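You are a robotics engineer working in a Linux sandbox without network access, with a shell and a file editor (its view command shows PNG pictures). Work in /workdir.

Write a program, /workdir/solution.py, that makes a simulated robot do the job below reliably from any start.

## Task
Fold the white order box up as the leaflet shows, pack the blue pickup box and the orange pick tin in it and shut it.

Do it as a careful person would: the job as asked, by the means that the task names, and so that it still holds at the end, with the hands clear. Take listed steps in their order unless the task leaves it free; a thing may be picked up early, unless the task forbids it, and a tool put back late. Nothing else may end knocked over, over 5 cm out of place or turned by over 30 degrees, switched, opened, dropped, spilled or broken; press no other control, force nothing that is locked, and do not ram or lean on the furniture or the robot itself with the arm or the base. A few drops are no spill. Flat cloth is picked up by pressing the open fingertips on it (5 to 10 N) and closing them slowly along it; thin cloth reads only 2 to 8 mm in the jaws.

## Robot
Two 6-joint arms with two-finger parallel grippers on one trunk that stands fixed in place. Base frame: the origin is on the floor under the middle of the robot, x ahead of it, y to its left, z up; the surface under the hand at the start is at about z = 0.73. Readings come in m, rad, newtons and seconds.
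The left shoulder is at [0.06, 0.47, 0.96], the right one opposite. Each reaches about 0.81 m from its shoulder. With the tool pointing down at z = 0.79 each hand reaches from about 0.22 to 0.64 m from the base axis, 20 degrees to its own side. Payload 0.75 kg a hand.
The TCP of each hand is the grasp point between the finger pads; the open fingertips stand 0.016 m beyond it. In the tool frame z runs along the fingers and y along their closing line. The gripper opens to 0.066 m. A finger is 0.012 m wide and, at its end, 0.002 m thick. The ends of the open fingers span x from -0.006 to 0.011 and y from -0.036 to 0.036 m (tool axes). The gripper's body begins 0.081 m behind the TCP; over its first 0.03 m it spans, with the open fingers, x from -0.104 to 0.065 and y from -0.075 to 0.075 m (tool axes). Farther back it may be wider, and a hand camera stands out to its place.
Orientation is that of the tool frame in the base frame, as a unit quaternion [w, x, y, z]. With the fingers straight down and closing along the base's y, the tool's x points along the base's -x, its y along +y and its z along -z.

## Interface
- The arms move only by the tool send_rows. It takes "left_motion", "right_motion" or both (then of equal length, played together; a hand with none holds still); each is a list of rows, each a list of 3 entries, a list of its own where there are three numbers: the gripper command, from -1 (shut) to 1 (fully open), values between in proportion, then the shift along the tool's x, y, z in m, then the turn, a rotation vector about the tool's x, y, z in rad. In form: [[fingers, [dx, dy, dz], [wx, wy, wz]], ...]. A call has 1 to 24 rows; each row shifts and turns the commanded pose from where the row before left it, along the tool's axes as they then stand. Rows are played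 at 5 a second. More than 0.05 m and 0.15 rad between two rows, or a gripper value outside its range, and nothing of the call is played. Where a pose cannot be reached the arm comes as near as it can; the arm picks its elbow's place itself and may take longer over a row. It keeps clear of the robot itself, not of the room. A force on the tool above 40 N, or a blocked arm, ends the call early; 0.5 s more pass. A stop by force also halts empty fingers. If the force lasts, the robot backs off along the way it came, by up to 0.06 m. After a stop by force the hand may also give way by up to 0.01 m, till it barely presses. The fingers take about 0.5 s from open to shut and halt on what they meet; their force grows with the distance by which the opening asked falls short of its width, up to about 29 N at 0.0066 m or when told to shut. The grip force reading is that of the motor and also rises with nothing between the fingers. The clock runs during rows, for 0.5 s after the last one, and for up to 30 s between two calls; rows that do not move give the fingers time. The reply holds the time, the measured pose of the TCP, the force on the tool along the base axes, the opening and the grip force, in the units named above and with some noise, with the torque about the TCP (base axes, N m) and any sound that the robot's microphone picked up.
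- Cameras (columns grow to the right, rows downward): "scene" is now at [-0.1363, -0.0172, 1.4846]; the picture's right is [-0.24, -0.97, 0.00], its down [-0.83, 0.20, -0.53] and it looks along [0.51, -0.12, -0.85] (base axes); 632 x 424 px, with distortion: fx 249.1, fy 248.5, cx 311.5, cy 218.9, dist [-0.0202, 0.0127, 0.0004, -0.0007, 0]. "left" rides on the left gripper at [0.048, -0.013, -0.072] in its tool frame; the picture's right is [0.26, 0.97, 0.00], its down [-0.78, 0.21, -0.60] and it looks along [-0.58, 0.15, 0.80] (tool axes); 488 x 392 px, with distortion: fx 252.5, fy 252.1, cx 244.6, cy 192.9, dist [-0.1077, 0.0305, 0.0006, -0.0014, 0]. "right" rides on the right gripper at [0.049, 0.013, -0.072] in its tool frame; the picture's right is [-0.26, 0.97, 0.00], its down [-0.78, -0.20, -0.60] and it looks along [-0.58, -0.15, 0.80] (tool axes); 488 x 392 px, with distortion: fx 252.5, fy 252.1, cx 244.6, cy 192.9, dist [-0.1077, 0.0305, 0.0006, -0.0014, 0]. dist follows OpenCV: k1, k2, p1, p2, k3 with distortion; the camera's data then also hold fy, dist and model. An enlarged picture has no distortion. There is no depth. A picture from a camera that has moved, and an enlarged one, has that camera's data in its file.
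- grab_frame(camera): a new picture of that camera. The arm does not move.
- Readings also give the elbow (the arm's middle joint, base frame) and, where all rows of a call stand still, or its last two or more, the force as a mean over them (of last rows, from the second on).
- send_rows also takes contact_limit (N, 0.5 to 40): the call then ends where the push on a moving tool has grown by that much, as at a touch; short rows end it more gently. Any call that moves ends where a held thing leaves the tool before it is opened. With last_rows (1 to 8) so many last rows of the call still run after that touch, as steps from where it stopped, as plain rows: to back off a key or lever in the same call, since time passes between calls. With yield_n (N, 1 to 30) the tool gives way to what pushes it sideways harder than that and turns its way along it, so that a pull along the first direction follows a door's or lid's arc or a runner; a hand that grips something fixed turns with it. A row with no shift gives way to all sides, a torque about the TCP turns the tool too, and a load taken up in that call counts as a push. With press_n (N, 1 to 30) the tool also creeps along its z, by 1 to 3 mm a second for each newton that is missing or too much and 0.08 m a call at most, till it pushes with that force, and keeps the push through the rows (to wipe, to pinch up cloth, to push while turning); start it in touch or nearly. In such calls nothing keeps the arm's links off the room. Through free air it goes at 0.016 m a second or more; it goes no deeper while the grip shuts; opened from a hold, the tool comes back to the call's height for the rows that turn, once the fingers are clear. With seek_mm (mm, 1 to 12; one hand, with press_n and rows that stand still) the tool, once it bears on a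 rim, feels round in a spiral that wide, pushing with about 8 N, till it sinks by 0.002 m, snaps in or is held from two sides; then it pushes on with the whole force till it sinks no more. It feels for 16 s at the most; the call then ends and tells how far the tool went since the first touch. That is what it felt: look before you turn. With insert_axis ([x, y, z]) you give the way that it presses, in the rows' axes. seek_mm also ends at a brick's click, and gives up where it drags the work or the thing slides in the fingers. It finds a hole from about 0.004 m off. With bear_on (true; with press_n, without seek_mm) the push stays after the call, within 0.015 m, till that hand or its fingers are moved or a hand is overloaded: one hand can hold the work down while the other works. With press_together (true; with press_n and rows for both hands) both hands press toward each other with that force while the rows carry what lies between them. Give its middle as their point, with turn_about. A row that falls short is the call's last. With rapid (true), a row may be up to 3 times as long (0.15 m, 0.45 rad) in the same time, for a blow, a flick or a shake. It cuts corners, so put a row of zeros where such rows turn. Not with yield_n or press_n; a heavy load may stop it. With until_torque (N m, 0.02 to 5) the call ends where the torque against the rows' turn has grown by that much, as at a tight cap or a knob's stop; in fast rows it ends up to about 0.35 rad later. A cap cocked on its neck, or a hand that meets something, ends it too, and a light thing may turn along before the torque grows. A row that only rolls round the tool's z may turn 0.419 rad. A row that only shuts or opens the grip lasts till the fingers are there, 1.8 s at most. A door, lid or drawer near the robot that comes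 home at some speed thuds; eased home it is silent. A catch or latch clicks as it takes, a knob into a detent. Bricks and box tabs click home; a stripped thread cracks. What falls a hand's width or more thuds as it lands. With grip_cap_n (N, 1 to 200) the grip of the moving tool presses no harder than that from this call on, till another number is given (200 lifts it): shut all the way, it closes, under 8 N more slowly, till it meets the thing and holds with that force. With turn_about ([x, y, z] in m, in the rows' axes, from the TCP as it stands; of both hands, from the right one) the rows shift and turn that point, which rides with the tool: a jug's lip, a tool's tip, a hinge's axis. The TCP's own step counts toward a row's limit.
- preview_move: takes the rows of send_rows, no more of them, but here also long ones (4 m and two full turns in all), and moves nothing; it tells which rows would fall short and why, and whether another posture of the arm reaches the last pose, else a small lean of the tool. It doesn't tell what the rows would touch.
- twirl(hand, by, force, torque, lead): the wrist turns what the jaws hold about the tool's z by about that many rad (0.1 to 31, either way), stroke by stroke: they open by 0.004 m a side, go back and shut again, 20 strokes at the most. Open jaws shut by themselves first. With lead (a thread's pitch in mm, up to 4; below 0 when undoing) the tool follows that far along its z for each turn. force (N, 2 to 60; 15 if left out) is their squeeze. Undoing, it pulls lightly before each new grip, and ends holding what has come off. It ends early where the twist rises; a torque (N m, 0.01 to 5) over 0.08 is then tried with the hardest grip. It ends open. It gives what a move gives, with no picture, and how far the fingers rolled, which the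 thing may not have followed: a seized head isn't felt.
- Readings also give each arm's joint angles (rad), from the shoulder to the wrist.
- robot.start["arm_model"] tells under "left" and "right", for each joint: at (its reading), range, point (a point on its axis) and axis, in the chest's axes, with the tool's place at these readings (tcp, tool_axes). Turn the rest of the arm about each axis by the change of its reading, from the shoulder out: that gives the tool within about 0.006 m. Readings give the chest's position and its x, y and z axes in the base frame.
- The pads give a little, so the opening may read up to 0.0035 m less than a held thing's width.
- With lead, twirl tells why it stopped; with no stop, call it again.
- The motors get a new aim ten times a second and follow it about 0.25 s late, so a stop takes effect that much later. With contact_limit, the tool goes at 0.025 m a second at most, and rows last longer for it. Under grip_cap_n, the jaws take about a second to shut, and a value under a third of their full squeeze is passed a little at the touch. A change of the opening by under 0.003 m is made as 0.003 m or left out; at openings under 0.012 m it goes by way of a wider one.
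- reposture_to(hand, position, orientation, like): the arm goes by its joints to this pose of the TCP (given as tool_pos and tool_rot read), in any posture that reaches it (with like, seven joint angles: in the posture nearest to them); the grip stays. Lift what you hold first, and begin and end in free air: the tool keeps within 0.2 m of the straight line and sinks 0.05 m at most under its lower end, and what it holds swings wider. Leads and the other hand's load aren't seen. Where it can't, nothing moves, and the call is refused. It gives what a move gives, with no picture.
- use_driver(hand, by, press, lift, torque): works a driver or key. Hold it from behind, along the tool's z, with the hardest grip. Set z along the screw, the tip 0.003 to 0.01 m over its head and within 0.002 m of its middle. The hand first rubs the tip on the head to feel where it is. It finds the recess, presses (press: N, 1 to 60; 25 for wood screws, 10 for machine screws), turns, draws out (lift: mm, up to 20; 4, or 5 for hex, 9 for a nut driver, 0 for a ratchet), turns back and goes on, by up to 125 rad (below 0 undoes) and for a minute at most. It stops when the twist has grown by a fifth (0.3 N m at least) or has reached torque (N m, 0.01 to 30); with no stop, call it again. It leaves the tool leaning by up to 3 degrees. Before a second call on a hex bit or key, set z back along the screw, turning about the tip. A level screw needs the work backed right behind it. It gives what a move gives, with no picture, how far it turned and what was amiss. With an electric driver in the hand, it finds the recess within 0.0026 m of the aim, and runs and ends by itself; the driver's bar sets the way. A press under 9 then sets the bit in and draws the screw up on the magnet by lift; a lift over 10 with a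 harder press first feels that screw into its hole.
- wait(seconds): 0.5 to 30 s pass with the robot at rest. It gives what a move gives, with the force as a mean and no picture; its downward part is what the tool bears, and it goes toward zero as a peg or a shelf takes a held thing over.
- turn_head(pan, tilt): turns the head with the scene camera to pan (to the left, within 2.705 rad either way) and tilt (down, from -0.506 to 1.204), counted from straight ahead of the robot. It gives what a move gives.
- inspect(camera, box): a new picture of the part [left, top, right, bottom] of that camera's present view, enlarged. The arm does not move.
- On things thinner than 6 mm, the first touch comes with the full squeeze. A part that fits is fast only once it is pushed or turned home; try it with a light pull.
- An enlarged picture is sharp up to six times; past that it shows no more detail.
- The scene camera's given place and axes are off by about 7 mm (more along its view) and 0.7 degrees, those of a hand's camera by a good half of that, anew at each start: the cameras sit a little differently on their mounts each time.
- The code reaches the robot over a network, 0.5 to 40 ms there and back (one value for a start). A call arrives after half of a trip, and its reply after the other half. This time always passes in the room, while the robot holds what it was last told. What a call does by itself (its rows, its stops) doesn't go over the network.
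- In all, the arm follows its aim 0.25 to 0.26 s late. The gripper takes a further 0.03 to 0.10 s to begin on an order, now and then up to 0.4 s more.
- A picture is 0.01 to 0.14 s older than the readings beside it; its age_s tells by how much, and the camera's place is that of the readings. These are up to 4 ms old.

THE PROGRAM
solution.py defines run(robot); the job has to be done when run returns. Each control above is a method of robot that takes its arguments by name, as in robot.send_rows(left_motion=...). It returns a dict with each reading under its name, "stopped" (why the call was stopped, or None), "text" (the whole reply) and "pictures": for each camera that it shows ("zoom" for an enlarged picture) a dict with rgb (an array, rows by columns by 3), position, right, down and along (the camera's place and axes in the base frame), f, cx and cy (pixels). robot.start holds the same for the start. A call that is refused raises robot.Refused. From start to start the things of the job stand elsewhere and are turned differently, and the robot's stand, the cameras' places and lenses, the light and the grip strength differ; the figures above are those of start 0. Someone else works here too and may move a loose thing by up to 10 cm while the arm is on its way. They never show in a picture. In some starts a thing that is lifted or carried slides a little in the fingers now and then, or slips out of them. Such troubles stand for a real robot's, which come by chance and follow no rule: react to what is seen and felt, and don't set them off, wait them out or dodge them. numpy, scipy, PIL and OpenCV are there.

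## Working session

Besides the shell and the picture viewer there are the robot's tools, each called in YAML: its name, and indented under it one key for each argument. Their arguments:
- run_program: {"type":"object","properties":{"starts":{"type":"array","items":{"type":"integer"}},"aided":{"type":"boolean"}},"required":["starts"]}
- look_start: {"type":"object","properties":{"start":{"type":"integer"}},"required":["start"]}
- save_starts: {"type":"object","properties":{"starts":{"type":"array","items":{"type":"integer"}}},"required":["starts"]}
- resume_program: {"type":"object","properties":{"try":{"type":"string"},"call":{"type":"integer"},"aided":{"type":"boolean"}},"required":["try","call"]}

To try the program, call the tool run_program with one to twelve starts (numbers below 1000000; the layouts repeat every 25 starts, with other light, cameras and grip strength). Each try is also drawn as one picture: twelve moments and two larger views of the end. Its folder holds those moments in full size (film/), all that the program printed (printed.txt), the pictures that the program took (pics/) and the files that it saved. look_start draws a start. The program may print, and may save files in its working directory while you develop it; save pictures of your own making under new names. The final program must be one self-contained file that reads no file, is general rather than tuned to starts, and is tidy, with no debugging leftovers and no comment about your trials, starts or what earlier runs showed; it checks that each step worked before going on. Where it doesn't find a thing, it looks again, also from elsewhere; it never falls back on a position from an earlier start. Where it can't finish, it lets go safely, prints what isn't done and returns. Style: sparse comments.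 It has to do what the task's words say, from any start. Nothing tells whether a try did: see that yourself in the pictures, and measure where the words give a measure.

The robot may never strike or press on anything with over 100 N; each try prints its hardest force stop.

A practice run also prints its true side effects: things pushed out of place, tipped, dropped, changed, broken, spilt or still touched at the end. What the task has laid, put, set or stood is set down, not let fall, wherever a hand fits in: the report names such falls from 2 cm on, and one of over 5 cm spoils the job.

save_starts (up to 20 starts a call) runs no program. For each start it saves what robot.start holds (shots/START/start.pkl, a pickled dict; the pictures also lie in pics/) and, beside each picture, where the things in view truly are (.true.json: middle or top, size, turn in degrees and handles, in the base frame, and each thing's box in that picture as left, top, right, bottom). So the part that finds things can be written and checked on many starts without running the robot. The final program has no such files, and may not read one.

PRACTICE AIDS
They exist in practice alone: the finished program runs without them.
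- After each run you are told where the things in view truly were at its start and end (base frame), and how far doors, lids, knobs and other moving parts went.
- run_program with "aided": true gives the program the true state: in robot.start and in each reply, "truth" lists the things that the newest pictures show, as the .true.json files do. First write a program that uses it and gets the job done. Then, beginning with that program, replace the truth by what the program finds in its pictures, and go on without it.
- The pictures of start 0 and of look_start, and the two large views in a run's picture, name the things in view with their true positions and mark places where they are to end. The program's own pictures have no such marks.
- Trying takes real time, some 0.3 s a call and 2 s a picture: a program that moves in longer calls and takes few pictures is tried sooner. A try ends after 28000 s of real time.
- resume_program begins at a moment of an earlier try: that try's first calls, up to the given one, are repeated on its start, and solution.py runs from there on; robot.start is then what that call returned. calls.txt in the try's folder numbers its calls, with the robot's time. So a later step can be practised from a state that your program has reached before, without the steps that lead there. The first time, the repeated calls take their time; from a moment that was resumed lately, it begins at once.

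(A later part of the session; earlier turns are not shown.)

View /workdir/runs/023_start10/film.png

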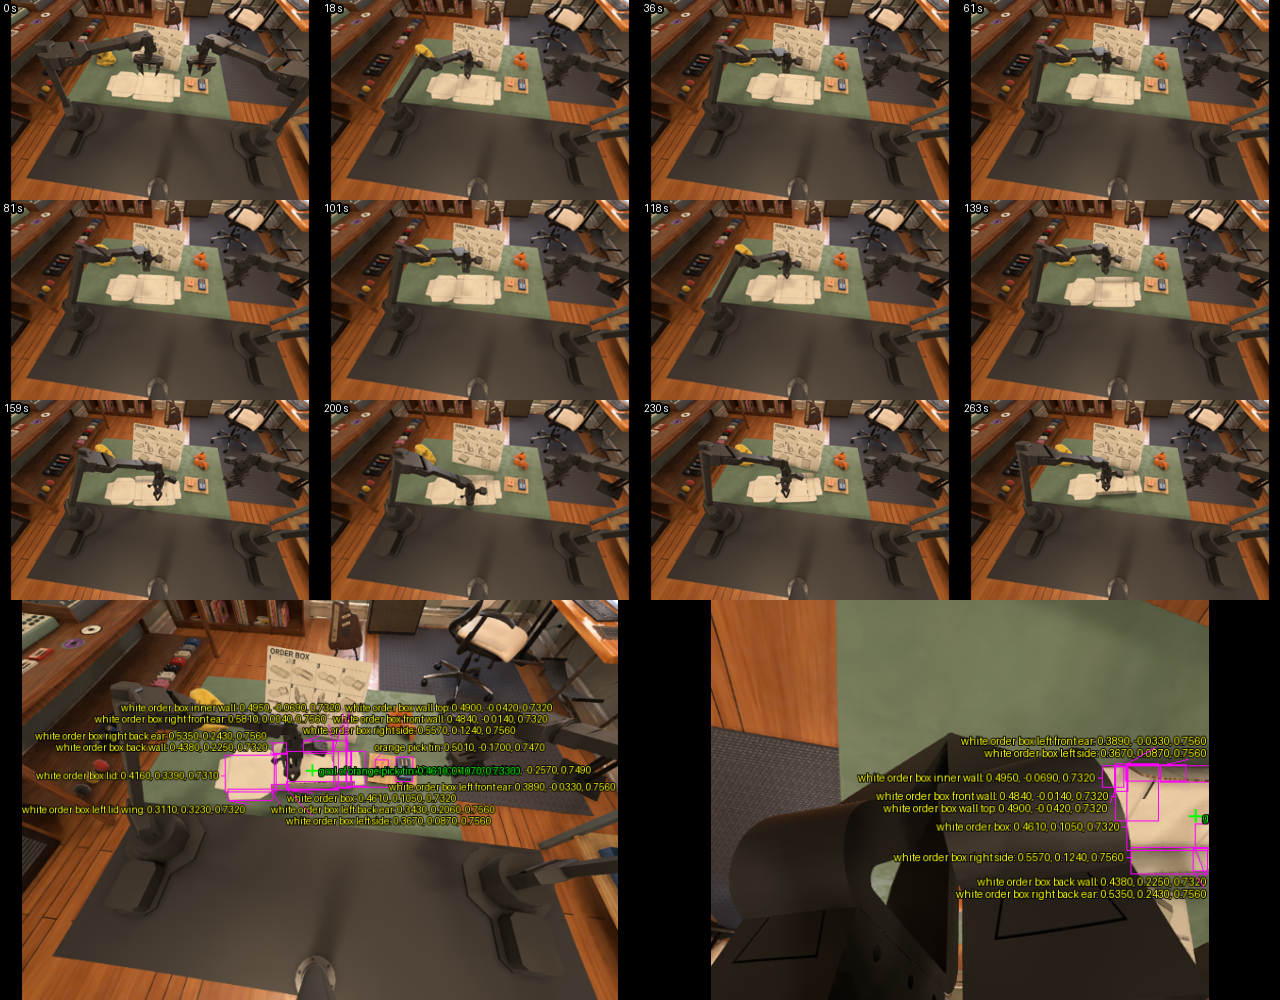

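```bash
cd /workdir && cat dev/lib.py
```

```text
import numpy as np
import cv2
from scipy.spatial.transform import Rotation as Rot

X, Y, Z = np.eye(3)
DEG = np.pi / 180
TABLE = 0.73
TIP = 0.016
JAWS = 0.066
KP = np.array([43, 265, 227, 10.4, 37, 10.4])
BAND = np.array([0.0055, 0.013, 0.011, 0.004, 0.005, 0.005])
LOW = np.array([-3.05, -1.81, 0.04, -3.05, -1.83, -3.05])
HIGH = np.array([3.05, 1.22, 3.10, 3.05, 2.19, 3.05])
UPPER, FORE, HAND, CRANK = 0.3058, 0.3, 0.216, 0.196
FLANGE = np.array([[0, 0, 1.0], [0, 1, 0], [-1, 0, 0]])
HULL = np.array([[x, y, z] for xs, y0, zs in (((-22, 22), 75, (-97, -124)), ((48, 65), 22, (-86, -108)),
                                              ((-50, -104), 30, (-121, -156)), ((-35, 35), 35, (-216, -250)))
                 for x in xs for y in (-y0, y0) for z in zs]) / 1000


class Failed(Exception):
    pass


def unit(v):
    return np.asarray(v, float) / np.linalg.norm(v)


def rotv(v):
    return cv2.Rodrigues(np.asarray(v, float))[0]


def logr(R):
    return Rot.from_matrix(R).as_rotvec()


def frame(z, y):
    z = unit(z)
    y = unit(y - np.dot(y, z) * z)
    return np.column_stack([np.cross(y, z), y, z])


class Pose:
    """Point between the fingertips, tool axes, jaw opening, and the push wanted at a point of the tool."""

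    def __init__(self, p, R, w=JAWS, F=(0, 0, 0), at=(0, 0, 0)):
        self.p, self.R, self.w = np.array(p, float), R, w
        self.F, self.at = np.array(F, float), np.array(at, float)

    def but(self, **changes):
        return Pose(**{**vars(self), **changes})

    def up(self, height):
        return self.but(p=self.p + height * Z, F=(0, 0, 0))

    def back(self, way):
        return self.but(p=self.p - way * self.R[:, 2], F=(0, 0, 0))

    def toward(self, other, t):
        mix = lambda a, b: a + (b - a) * t
        return Pose(mix(self.p, other.p), self.R @ rotv(logr(self.R.T @ other.R) * t), mix(self.w, other.w),
                    mix(self.F, other.F), mix(self.at, other.at))


class Arm:
    def __init__(self, name, start):
        self.name = name
        self.side = 1 if name == 'left' else -1
        self.shoulder = np.array([0.06, 0.47 * self.side, 0.96])
        self.trim = np.array([0, -0.005, 0.002, 0.006, 0, 0.0])
        self.read(start)
        self.settle(self.opening)

    def read(self, reply):
        get = lambda key: np.array(reply[f'{self.name}_{key}'])
        self.R = Rot.from_quat(np.roll(get('tool_rot'), -1)).as_matrix()
        self.tip = get('tool_pos') + TIP * self.R[:, 2]
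        self.force, self.torque = get('wrist_force'), get('torque')
        self.opening, self.squeeze = float(get('opening')), float(get('grasp_force'))
        self.q = self.ik(self.tip, self.R)[0]

    def settle(self, w):
        """The commanded pose is the measured one."""
        self.cmd = self.aim = Pose(self.tip, self.R, w)
        self.qa, self.slack, self.load = self.q, np.zeros(6), np.zeros(6)

    def fk(self, q):
        R, p, axes, points = np.eye(3), self.shoulder, [], []
        links = (0 * X, UPPER * (X * np.sin(CRANK) + Z * np.cos(CRANK)), 0 * X, FORE * X, 0 * X, HAND * X)
        for axis, angle, link in zip((Z, Y, Y, X, Y, X), q - [0, 0, np.pi / 2, 0, 0, 0], links):
            axes.append(R @ axis)
            points.append(p)
            R = R @ rotv(axis * angle)
            p = p + R @ link
        return p, R @ FLANGE, np.vstack([np.cross(axes, p - np.array(points)).T, np.array(axes).T])

    def ik(self, p, R):
        d = p - HAND * R[:, 2] - self.shoulder
        reach = np.linalg.norm(d)
        far = np.clip(reach, 0.05, UPPER + FORE - 1e-4)
        yaw, rise = np.arctan2(d[1], d[0]), np.arcsin(d[2] / reach)
        corner = lambda a, b: np.arccos((a * a + far * far - b * b) / (2 * a * far))
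        shoulder, slope = np.pi / 2 - rise - corner(UPPER, FORE) - CRANK, corner(FORE, UPPER) - rise
        M = (rotv(Z * yaw) @ rotv(Y * slope)).T @ R @ FLANGE.T
        return np.array([yaw, shoulder, slope + np.pi / 2 - shoulder, np.arctan2(M[1, 0], -M[2, 0]),
                         np.arccos(np.clip(M[0, 0], -1, 1)), np.arctan2(M[0, 1], M[0, 2])]), reach

    def room(self, poses):
        """How comfortably the arm gets through these poses: under 0 it doesn't, 1 is ample."""
        worst, before = 1.0, None
        for pose in poses:
            q, reach = self.ik(pose.p, pose.R)
            hull = pose.p + HULL @ pose.R.T
            plate = np.maximum(hull[:, 0] - 0.2, hull[:, 2] - 0.84).min()
            worst = min(worst, (0.592 - reach) / 0.05, (reach - 0.17) / 0.05, (np.minimum(q - LOW, HIGH - q).min() - 0.05) / 0.3,
                        (q[4] - 0.25) / 0.4, plate / 0.02, -1 if before is not None and np.abs(q - before).max() > 2.5 else 1)
            before = q
        return worst

    def row(self, pose):
        """One row to the pose, with what the soft joints need on top for their friction and for the push."""
        q = self.ik(pose.p, pose.R)[0]
        load = self.fk(q)[2].T @ np.r_[pose.F, np.cross(pose.R @ pose.at, pose.F)] / KP
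        self.slack = np.clip(self.slack + (q - self.qa + load - self.load) / 0.002, -1, 1)
        self.qa, self.load, self.aim = q, load, pose
        was, self.cmd = self.cmd, Pose(*self.fk(q + BAND * self.slack + self.trim + load)[:2])
        shift = was.R.T @ (self.cmd.back(TIP).p - was.back(TIP).p)
        return [float(np.clip(2 * pose.w / JAWS - 1, -1, 1)), shift.tolist(), logr(was.R.T @ self.cmd.R).tolist()]

    def learn(self, before):
        moved = ((self.q - before) * self.slack > 0.002) & (np.abs(self.slack) > 0.99)
        self.trim = self.trim + moved * np.clip(self.qa - self.q, -0.012, 0.012)
        self.qa = self.q

    def route(self, goal, height):
        """Over to the goal by the joints, with the fingertips at least this high."""
        ends = [e.up(max(0, height - e.p[2])) for e in (self.aim, goal)]
        qs = [self.ik(e.p, e.R)[0] for e in ends]
        count = int(max(np.abs(qs[1] - qs[0]).max() / 0.12, np.linalg.norm(ends[1].p - ends[0].p) / 0.036)) + 1
        way = []
        for t in np.linspace(0, 1, count + 1):
            pose = Pose(*self.fk(qs[0] + (qs[1] - qs[0]) * t)[:2], ends[0].toward(ends[1], t).w)
            way.append(pose.up(max(0, height - pose.p[2])))
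        return way + [goal]


class Motion:
    def __init__(self, robot):
        self.robot = robot
        self.left, self.right = self.arms = [Arm(name, robot.start) for name in ('left', 'right')]

    def take(self, reply):
        for arm in self.arms:
            arm.read(reply)
        self.reply = reply
        return reply

    def move(self, ways, step=0.038, turn=0.125, free=False, **options):
        rows = {}
        for arm, way in ways.items():
            rows[arm], a = [], arm.aim
            for b in way:
                count = int(np.ceil(max(np.linalg.norm(b.p - a.p) / step, np.linalg.norm(logr(a.R.T @ b.R)) / turn,
                                        np.linalg.norm(b.F - a.F) / 4, 1) - 1e-6))
                rows[arm] += [a.toward(b, (i + 1) / count) for i in range(count)]
                a = b
        length = max(map(len, rows.values()))
        before = {arm: arm.q for arm in ways}
        for first in range(0, length, 24):
            call = {arm.name + '_motion': [arm.row(poses[min(i, len(poses) - 1)]) for i in range(first, min(first + 24, length))]
                    for arm, poses in rows.items()}
            text = self.robot.preview_move(**call)['text']
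            if 'would fall short' in text:
                raise Failed(text)
            reply = self.take(self.robot.send_rows(**call, **options))
            if reply['stopped']:
                print('STOP', reply['stopped'])
                for arm in ways:
                    arm.settle(arm.aim.w)
                return False
        if free:
            for arm in ways:
                arm.learn(before[arm])
        return True

    def go(self, arm, *way, **options):
        return self.move({arm: way}, **options)

    def travel(self, arm, goal, height=TABLE + 0.085):
        return self.go(arm, *arm.route(goal, height), goal, free=True)
```

```bash
cd /workdir && cat dev/fold.py dev/aid.py dev/f1.py; cat mk.sh; ls runs; cat mont.py
```

```text
MM = 0.001
# name: middle of the crease, way out from it, width, how far along the crease a hand may work (mm, box frame)
FLAPS = {'left side': ((-91.5, 0), (-1, 0), 50.3, 60), 'right side': ((91.5, 0), (1, 0), 50.3, 60),
         'left lid wing': ((-87.3, 250), (-1, 0), 41.2, 30), 'right lid wing': ((87.3, 250), (1, 0), 41.2, 30),
         'lid flap': ((0, 328), (0, 1), 42, 30), 'inner wall': ((0, -155.2), (0, -1), 46.8, 20)}


class Box:
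    def __init__(self, c, yaw, angles=None):
        self.c, self.yaw, self.B = np.array([c[0], c[1], TABLE]), yaw, rotv(Z * yaw)
        self.angles = dict(angles or {})

    def at(self, u, v, z=0.0):
        return self.c + self.B @ np.array([u, v, z]) * MM


class Crease:
    """A crease that lies on the table, and one way of setting a hand to it."""

    def __init__(self, box, name, along=0, flip=1, lean=0):
        (u, v), out, self.width, span = FLAPS[name]
        self.n = box.B @ np.array([*out, 0.0])
        self.a = np.cross(Z, self.n)
        self.o = box.at(u, v) + self.a * along * span * MM
        self.flip, self.cost = flip, abs(lean) / 30 + 0.15 * abs(along)
        self.R = frame(rotv(self.n * lean * DEG) @ -Z, flip * self.n)
        self.corner = 5 * abs(np.sin(lean * DEG))

    def turn(self, angle):
        return rotv(-self.a * angle * DEG)

    def pinch(self, inside, tilt, w, press=0.0, z=3.0):
        """The inner fingertip this far inside the crease; a tilt lifts the outer one."""
        Q = self.turn(tilt)
        tip = self.o + (Z * (z + self.corner) - self.n * inside) * MM
        return Pose(tip + Q @ self.n * w / 2, Q @ self.R, w, -press * Z, -self.flip * Y * w / 2)

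    def face(self, angle, r, tilt=None, w=0.003, press=0.0):
        """The outer fingertip on the flap's outer face, this far from the crease."""
        Q = self.turn(angle - 90 if tilt is None else tilt)
        tip = self.o + (1.5 * Z + self.turn(angle) @ (r * self.n - 1.5 * Z)) * MM
        return Pose(tip - Q @ self.n * w / 2, Q @ self.R, w, -press * Z, self.flip * Y * w / 2)


class Folder(Motion):
    def choose(self, arm, options, poses):
        def merit(option):
            way = poses(option)
            room = arm.room(way)
            swing = np.abs(arm.ik(way[0].p, way[0].R)[0] - arm.qa).max()
            return (room if room > 0 else room - 10) - option.cost - 0.05 * swing
        best = max(options, key=merit)
        if arm.room(poses(best)) < 0:
            raise Failed('out of reach %.2f' % arm.room(poses(best)))
        return best

    def crease(self, arm, box, name, poses):
        return self.choose(arm, [Crease(box, name, along, flip, lean) for along in (-1, -0.5, 0, 0.5, 1)
                                 for flip in (-1, 1) for lean in (-20, -10, 0, 10, 20)], poses)

    def finger(self, arm, p, reach=0.565):
        """Shut fingers set on a point, leaning toward their shoulder as far as the reach asks."""
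        out = unit((p - arm.shoulder) * [1, 1, 0])
        for lean in np.arange(0, 60, 2) * DEG:
            z = out * np.sin(lean) - Z * np.cos(lean)
            if np.linalg.norm(p - HAND * z - arm.shoulder) < reach:
                break
        return Pose(p + Z * 0.005 * np.sin(lean), frame(z, np.cross(Z, out)), 0.0)

    def shift(self, box, goal, spots):
        """Slide the blank to the goal under two fingers."""
        stages = [Box(box.c + (goal.c - box.c) * t, box.yaw + (goal.yaw - box.yaw) * t) for t in np.linspace(0, 1, 4)]
        ways = {}
        for arm, choice in zip(self.arms, spots):
            tracks = [[self.finger(arm, b.at(u, v, 3)) for b in stages] for u, v in choice]
            ways[arm] = max(tracks, key=lambda way: min(arm.room(way), 0.3))
        self.move({arm: arm.route(way[0].up(0.015), TABLE + 0.1) for arm, way in ways.items()}, free=True)
        self.move({arm: [way[0]] + [p.but(F=-9 * Z) for p in way + way[-1:] * 2] + [way[-1], way[-1].up(0.015)]
                   for arm, way in ways.items()}, step=0.012)
        self.move({arm: [way[-1].up(0.08)] for arm, way in ways.items()})

    def lift(self, arm, box, name):
        """One finger pins the panel beside the crease while the other takes the flap's edge up."""
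        angle, width = box.angles[name], FLAPS[name][2]
        inside = min(JAWS / MM - 5 - width * np.cos(angle * DEG) - 2 * np.sin(angle * DEG), 30)
        c = self.crease(arm, box, name, lambda c: [c.pinch(inside, t, w) for t, w in ((-5, JAWS), (20, 0.05), (45, JAWS), (45, 0.02))])
        tilt = -4.5 if angle < 8 else -1
        self.travel(arm, c.pinch(inside, tilt, JAWS, z=16))
        self.go(arm, c.pinch(inside, tilt, JAWS), step=0.005)
        for _ in range(6):
            pose = c.pinch(inside, tilt, JAWS, 18)
            self.go(arm, *[pose.but(at=0 * Y) if angle < 8 else pose] * 2)
            share = arm.torque @ c.a / (18 * JAWS / 2)
            print(' tilt', tilt, 'share', round(share, 2))
            if angle >= 8 or -0.4 < share < 0.5:
                break
            tilt -= 1.5 * np.sign(share)
        self.go(arm, *[arm.aim.but(w=0.03)] * 5, grip_cap_n=13)
        self.T.say(arm, 'close', name)
        inside = (c.o - arm.tip) @ c.n / MM + arm.opening / 2 / MM
        for goal in (15, 30, 45):
            w = max(arm.opening, 0.012)
            self.go(arm, *[c.pinch(inside, t, w, 18).but(w=w - 0.012) for t in np.linspace(tilt, goal, 5)[1:]])
            self.T.say(arm, goal, name)
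            tilt = goal
        self.go(arm, *[c.pinch(inside, tilt, w, 12) for w in np.linspace(arm.opening, JAWS, 5)[1:]],
                c.pinch(inside, tilt, JAWS), c.pinch(inside, tilt, JAWS, z=15), c.pinch(inside, 20, JAWS, z=70))

    def flatten(self, arm, box, name, top):
        """Take the standing flap by its faces, turn it in and press it down to the top angle."""
        angle, r = box.angles[name], FLAPS[name][2] - 17
        begin = max(angle, 78)
        def down(c):
            return [c.face(min(a, top), r, t, w * MM, n) for a, t, w, n in
                    ((143, 45, 10, 5), (150, 30, 17, 7), (160, 15, 24, 8), (180, 3, 32, 8))]
        c = self.crease(arm, box, name, lambda c: [c.face(a, r) for a in (begin, 110, 140)] + down(c))
        over = c.face(angle, r, begin - 90).but(w=0.05)
        self.go(arm, *arm.route(over.back(0.04), TABLE + 0.085), over, over, free=True)
        self.go(arm, *[over.but(w=0)] * 4, grip_cap_n=200)
        self.T.say(arm, 'grip', name)
        self.go(arm, *[c.face(a, r, press=2).but(w=0) for a in np.linspace(begin, 140, 10)])
        self.T.say(arm, 'turned', name)
        way = down(c)
        self.go(arm, *way, way[-1], way[-1], turn=0.08)
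        self.T.say(arm, 'down', name)
        self.go(arm, *[c.face(a, r, 3, 0.036, 4 * (a > 120)) for a in np.linspace(top, 75, 7)], c.face(75, r, 3, 0.036).up(0.05))
np.set_printoptions(precision=3, suppress=True, linewidth=200)
def sync(m, arm, up=0.0):
    p = arm.tip - TIP * arm.R[:, 2] + Z * up; R = arm.R
    m.take(m.robot.reposture_to(hand=arm.name, position=p.tolist(), orientation=np.roll(Rot.from_matrix(R).as_quat(), 1).tolist()))
    arm.settle(arm.opening); arm.cmd = Pose(p + TIP * R[:, 2], R)
class Truth:
    def __init__(s, m):
        s.m = m; s.T = {}; take = m.take; s.add(m.robot.start)
        def t(r): s.add(r); return take(r)
        m.take = t
    def add(s, r):
        for t in r.get('truth', []): s.T[t['name'].replace('white order box ', '')] = t
    def look(s, cam='scene'):
        r = s.m.robot.grab_frame(camera=cam); s.add(r); return s.pose()
    def pose(s):
        c = np.array(s.T['inside']['top']); c[2] = TABLE
        l = np.array(s.T['back wall']['pivot']) - np.array(s.T['front wall']['pivot'])
        return c, rotv(Z * np.arctan2(-l[0], l[1]))
    def __getitem__(s, k): return s.T[k]['now'] if k in s.T else None
    def say(s, a, tag, *parts):
        c, B = s.pose()
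        print(tag, *[s[p] for p in parts], f"w{a.opening*1000:.1f}/{a.squeeze}", 'M', (B.T @ a.torque).round(1), 'F', (B.T @ a.force).round(0).astype(int), 'e', (1000 * B.T @ (a.tip - a.aim.p)).round(0).astype(int), s.T['inside']['top'], round(np.degrees(logr(B)[2])))
class Job(Folder):
    def __init__(s, robot):
        super().__init__(robot); s.T = Truth(s)
    def look(s, cam='scene'):
        c, B = s.T.look(cam)
        return Box(c, logr(B)[2], {k: v['now'] for k, v in s.T.T.items() if 'now' in v})
    def park(s, arm):
        s.travel(arm, s.finger(arm, np.array([0.33, -0.33 if arm is s.right else 0.47, 0.93])), 0.86)
    def fold(s, name, top):
        for k in range(5):
            box = s.look(); print(name, box.angles[name], box.c, round(box.yaw / DEG))
            if box.angles[name] > 45: break
            s.lift(s.left, box, name)
        s.flatten(s.left, box, name, top)
        box = s.look(); print(name, box.angles[name], box.c, round(box.yaw / DEG))
def run(robot):
    j = Job(robot); box = j.look()
    j.shift(box, Box((0.415, 0.11), 0), ([(0, 230), (30, 170), (40, 120)], [(0, -170), (-40, -170), (0, -125)]))
    j.park(j.right)
    j.fold('right side', 160); j.fold('left side', 160)
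cat dev/lib.py dev/fold.py dev/aid.py "$@" > solution.py
003_start10
004_start10
005_start10
006_start10
007_start14
008_start14
009_start14
010_start10
011_start10
012_start10
013_start20
014_start20
014_start7
015_start20
016_start10
017_start10
018_start10
019_start10
020_start10
021_start10
022_start10
023_start10
import sys,glob,cv2,numpy as np
d=sorted(glob.glob('runs/*'))[-1] if sys.argv[1]=='last' else glob.glob('runs/%s*'%sys.argv[1])[0]
pat=sys.argv[2] if len(sys.argv)>2 else 'zoom'
f=sorted(x for x in glob.glob(d+'/pics/*.png') if any(p in x.split('/')[-1] for p in pat.split(',')) and '000_' not in x)
if len(sys.argv)>3: f=eval('f['+sys.argv[3]+']')
W=int(sys.argv[4]) if len(sys.argv)>4 else 520
ims=[]
for x in f:
    im=cv2.imread(x); im=cv2.resize(im,(W,int(W*0.7)),interpolation=cv2.INTER_AREA); im=(255*(im/255.)**0.8).astype(np.uint8)
    cv2.putText(im,x.split('/')[-1][:-4],(4,16),0,0.5,(0,255,255),1); ims.append(im)
n=min(len(ims),1600//W if len(ims)!=4 else 2)
while len(ims)%n: ims.append(ims[0]*0)
cv2.imwrite('v/m.png',np.vstack([np.hstack(ims[i:i+n]) for i in range(0,len(ims),n)])); print(d,len(f))
```

```bash
cd /workdir && ls start0/pics shots/0/pics; cat runs/023_start10/printed.txt | tail -60; cat mock.py
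```

```text
shots/0/pics:
000_left.json
000_left.png
000_left.true.json
000_right.json
000_right.png
000_right.true.json
000_scene.json
000_scene.png
000_scene.true.json

start0/pics:
000_left.json
000_left.png
000_right.json
000_right.png
000_scene.json
000_scene.png
 tilt -3.0 share -1.07
 tilt -1.5 share 0.84
 tilt -3.0 share -1.08
close 3.3 w45.0/12.2 M [ 0.2  0.2 -0. ] F [ 5 -3 14] e [7 2 0] [0.423, 0.111, 0.733] 5
15 19.3 w44.9/12.4 M [ 0.2  0.6 -0.3] F [ 9 -6 10] e [-1  0  1] [0.425, 0.109, 0.733] 7
30 33.3 w44.9/12.1 M [ 0.2  0.4 -0.1] F [ 9 -7 11] e [-3  0  2] [0.428, 0.106, 0.733] 10
45 47.8 w44.9/12.3 M [ 0.3  0.6 -0.2] F [ 1  0 26] e [-6 -1  2] [0.432, 0.103, 0.733] 12
grip 40.4 w13.0/33.0 M [0.5 0.8 0.2] F [ 3 -2 12] e [ 2 -6 15] [0.428, 0.107, 0.733] 7
turned 137.0 w1.9/33.4 M [0.1 0.4 0.1] F [ 1 -2  5] e [-3 -5  1] [0.425, 0.116, 0.733] 9
down 137.0 w32.4/1.5 M [-0.  -0.4  0. ] F [-4  7 11] e [9 0 6] [0.421, 0.116, 0.733] 8
right side 76.5 [0.398 0.111 0.73 ] 8
left side 0.2 [0.398 0.111 0.73 ] 8
 tilt -4.5 share -1.34
 tilt -3.0 share -0.56
 tilt -1.5 share 0.46
close -0.0 w31.6/5.0 M [-0.1 -0.1  0. ] F [-1  5 13] e [7 1 0] [0.396, 0.11, 0.733] 7
15 0.0 w21.1/0.1 M [ 0.  -0.1  0.2] F [-6  7 13] e [ 4  4 -3] [0.395, 0.11, 0.733] 7
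30 0.0 w11.4/0.0 M [-0.  -0.1  0. ] F [-11   8  20] e [ 3  5 -6] [0.395, 0.11, 0.733] 7
45 0.0 w0.0/0.0 M [-0.1  0.   0.1] F [-15   8  25] e [ 2  6 -9] [0.395, 0.11, 0.733] 7
left side 0.1 [0.409 0.111 0.73 ] 9
 tilt -4.5 share 0.72
 tilt -6.0 share -1.26
 tilt -4.5 share 1.03
 tilt -6.0 share -1.26
 tilt -4.5 share 1.3
 tilt -6.0 share -1.22
close 0.0 w44.1/13.0 M [ 0.3 -0.4  0.1] F [-3 -2 18] e [-12   1   1] [0.404, 0.109, 0.733] 9
15 -0.0 w31.3/0.1 M [-0.  -0.2  0. ] F [-4  6 13] e [ 4  4 -4] [0.403, 0.109, 0.733] 8
30 -0.0 w18.1/0.0 M [ 0.  -0.1  0.1] F [-10   7  16] e [ 2  6 -6] [0.402, 0.109, 0.733] 8
45 -0.0 w7.6/0.0 M [ 0.2  0.2 -0.1] F [-10   3  22] e [-1  6 -8] [0.401, 0.109, 0.733] 8
left side -0.0 [0.414 0.107 0.73 ] 9
 tilt -4.5 share 0.9
 tilt -6.0 share -1.33
 tilt -4.5 share 0.93
 tilt -6.0 share -1.34
 tilt -4.5 share 0.46
close 0.1 w59.5/10.2 M [ 0.1 -0.5  0.1] F [-2  5 16] e [1 0 1] [0.414, 0.107, 0.733] 9
15 0.0 w46.8/0.1 M [ 0.1 -0.3 -0. ] F [-4  6 11] e [ 5  4 -3] [0.413, 0.107, 0.733] 9
30 0.0 w33.3/0.0 M [ 0.1 -0.2  0.1] F [-11   7  16] e [ 3  5 -7] [0.412, 0.107, 0.733] 9
45 0.0 w21.1/0.1 M [ 0.1 -0.1  0.1] F [-15   7  23] e [ 1  6 -8] [0.412, 0.106, 0.733] 9
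left side 0.2 [0.427 0.106 0.73 ] 10
 tilt -4.5 share -0.88
 tilt -3.0 share 0.75
 tilt -4.5 share -0.98
 tilt -3.0 share 0.93
 tilt -4.5 share -0.01
close 0.4 w51.4/11.4 M [ 0.3 -0.4  0. ] F [ 1 -3 14] e [-6  0  1] [0.424, 0.105, 0.733] 10
15 18.4 w47.4/10.4 M [ 0.1 -0.5  0.3] F [-7  8 12] e [-1  2 -2] [0.424, 0.105, 0.733] 10
30 4.1 w34.8/0.0 M [ 0.  -0.2  0.1] F [-9  5 12] e [ 3  4 -6] [0.425, 0.103, 0.733] 9
45 4.1 w23.8/0.1 M [ 0.2 -0.1  0.1] F [-14   6  20] e [ 1  6 -8] [0.424, 0.104, 0.733] 9
left side 4.0 [0.438 0.106 0.73 ] 10
 tilt -4.5 share -0.05
close 4.0 w60.3/11.5 M [ 0.2 -0.4 -0. ] F [ 0  1 26] e [0 3 1] [0.436, 0.105, 0.733] 11
15 27.7 w57.1/10.2 M [ 0.3 -0.6  0.3] F [-7 10 23] e [ 1  5 -1] [0.435, 0.104, 0.733] 10
30 41.5 w52.8/10.5 M [ 0.2 -0.6  0.2] F [-15  10  25] e [-2  5 -4] [0.436, 0.104, 0.733] 10
45 54.7 w49.8/11.8 M [ 0.1 -0.4  0.2] F [-17  10  30] e [-3  4 -5] [0.438, 0.103, 0.733] 10
grip 23.7 w21.9/32.5 M [ 0.2 -0.4 -0. ] F [ 0 -2 14] e [ 3 -7  7] [0.445, 0.105, 0.733] 13
turned 137.8 w1.9/32.5 M [ 0.1 -0.4  0.1] F [-10   9   6] e [ 5  1 -2] [0.446, 0.104, 0.733] 11
down 140.7 w32.5/2.5 M [ 0.3  0.5 -0.1] F [ 2 -4 11] e [ 1 -2  5] [0.448, 0.104, 0.733] 11
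left side 79.0 [0.461 0.107 0.73 ] 11
import sys,pickle,json,runpy,copy,numpy as np
sys.path.insert(0,'dev'); import lib
class Mock:
    class Refused(Exception): pass
    def __init__(s,n):
        s.start=pickle.load(open(f'shots/{n}/start.pkl','rb')); T={}
        for c in ['scene','left','right']:
            for x in json.load(open(f'shots/{n}/pics/000_{c}.true.json'))['things']: T[x['name']]=x
        s.start['truth']=list(T.values()); s.r=copy.deepcopy(s.start); s.A={h:lib.Arm(h,s.start) for h in('left','right')}; s.n=0
        for a in s.A.values(): a.c=(a.tip-0.016*a.R[:,2],a.R)
    def send_rows(s,**kw):
        s.n+=1
        for h,a in s.A.items():
            p,R=a.c
            for g,d,w in kw.get(h+'_motion',[]):
                if np.linalg.norm(d)>0.05 or np.linalg.norm(w)>0.15: print('TOOFAR',h,s.n,np.round(d,3),np.round(w,3))
                p=p+R@d; R=R@lib.rotv(w); s.r[h+'_opening']=(g+1)*0.033
                if a.room([lib.Pose(p+0.016*R[:,2],R)])<-0.3: print('UNREACH',h,s.n,p.round(3))
            a.c=(p,R); s.r[h+'_tool_pos']=list(p); s.r[h+'_tool_rot']=list(np.roll(lib.Rot.from_matrix(R).as_quat(),1))
        return copy.copy(s.r)
    def preview_move(s,**kw): return {"text":"ok"}
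    def __getattr__(s,k):
        def f(**kw):
            r=copy.copy(s.r); r['pictures']=dict(r['pictures'],zoom=r['pictures']['scene']); return r
        return f
runpy.run_path('solution.py')['run'](Mock(int(sys.argv[1])))
```

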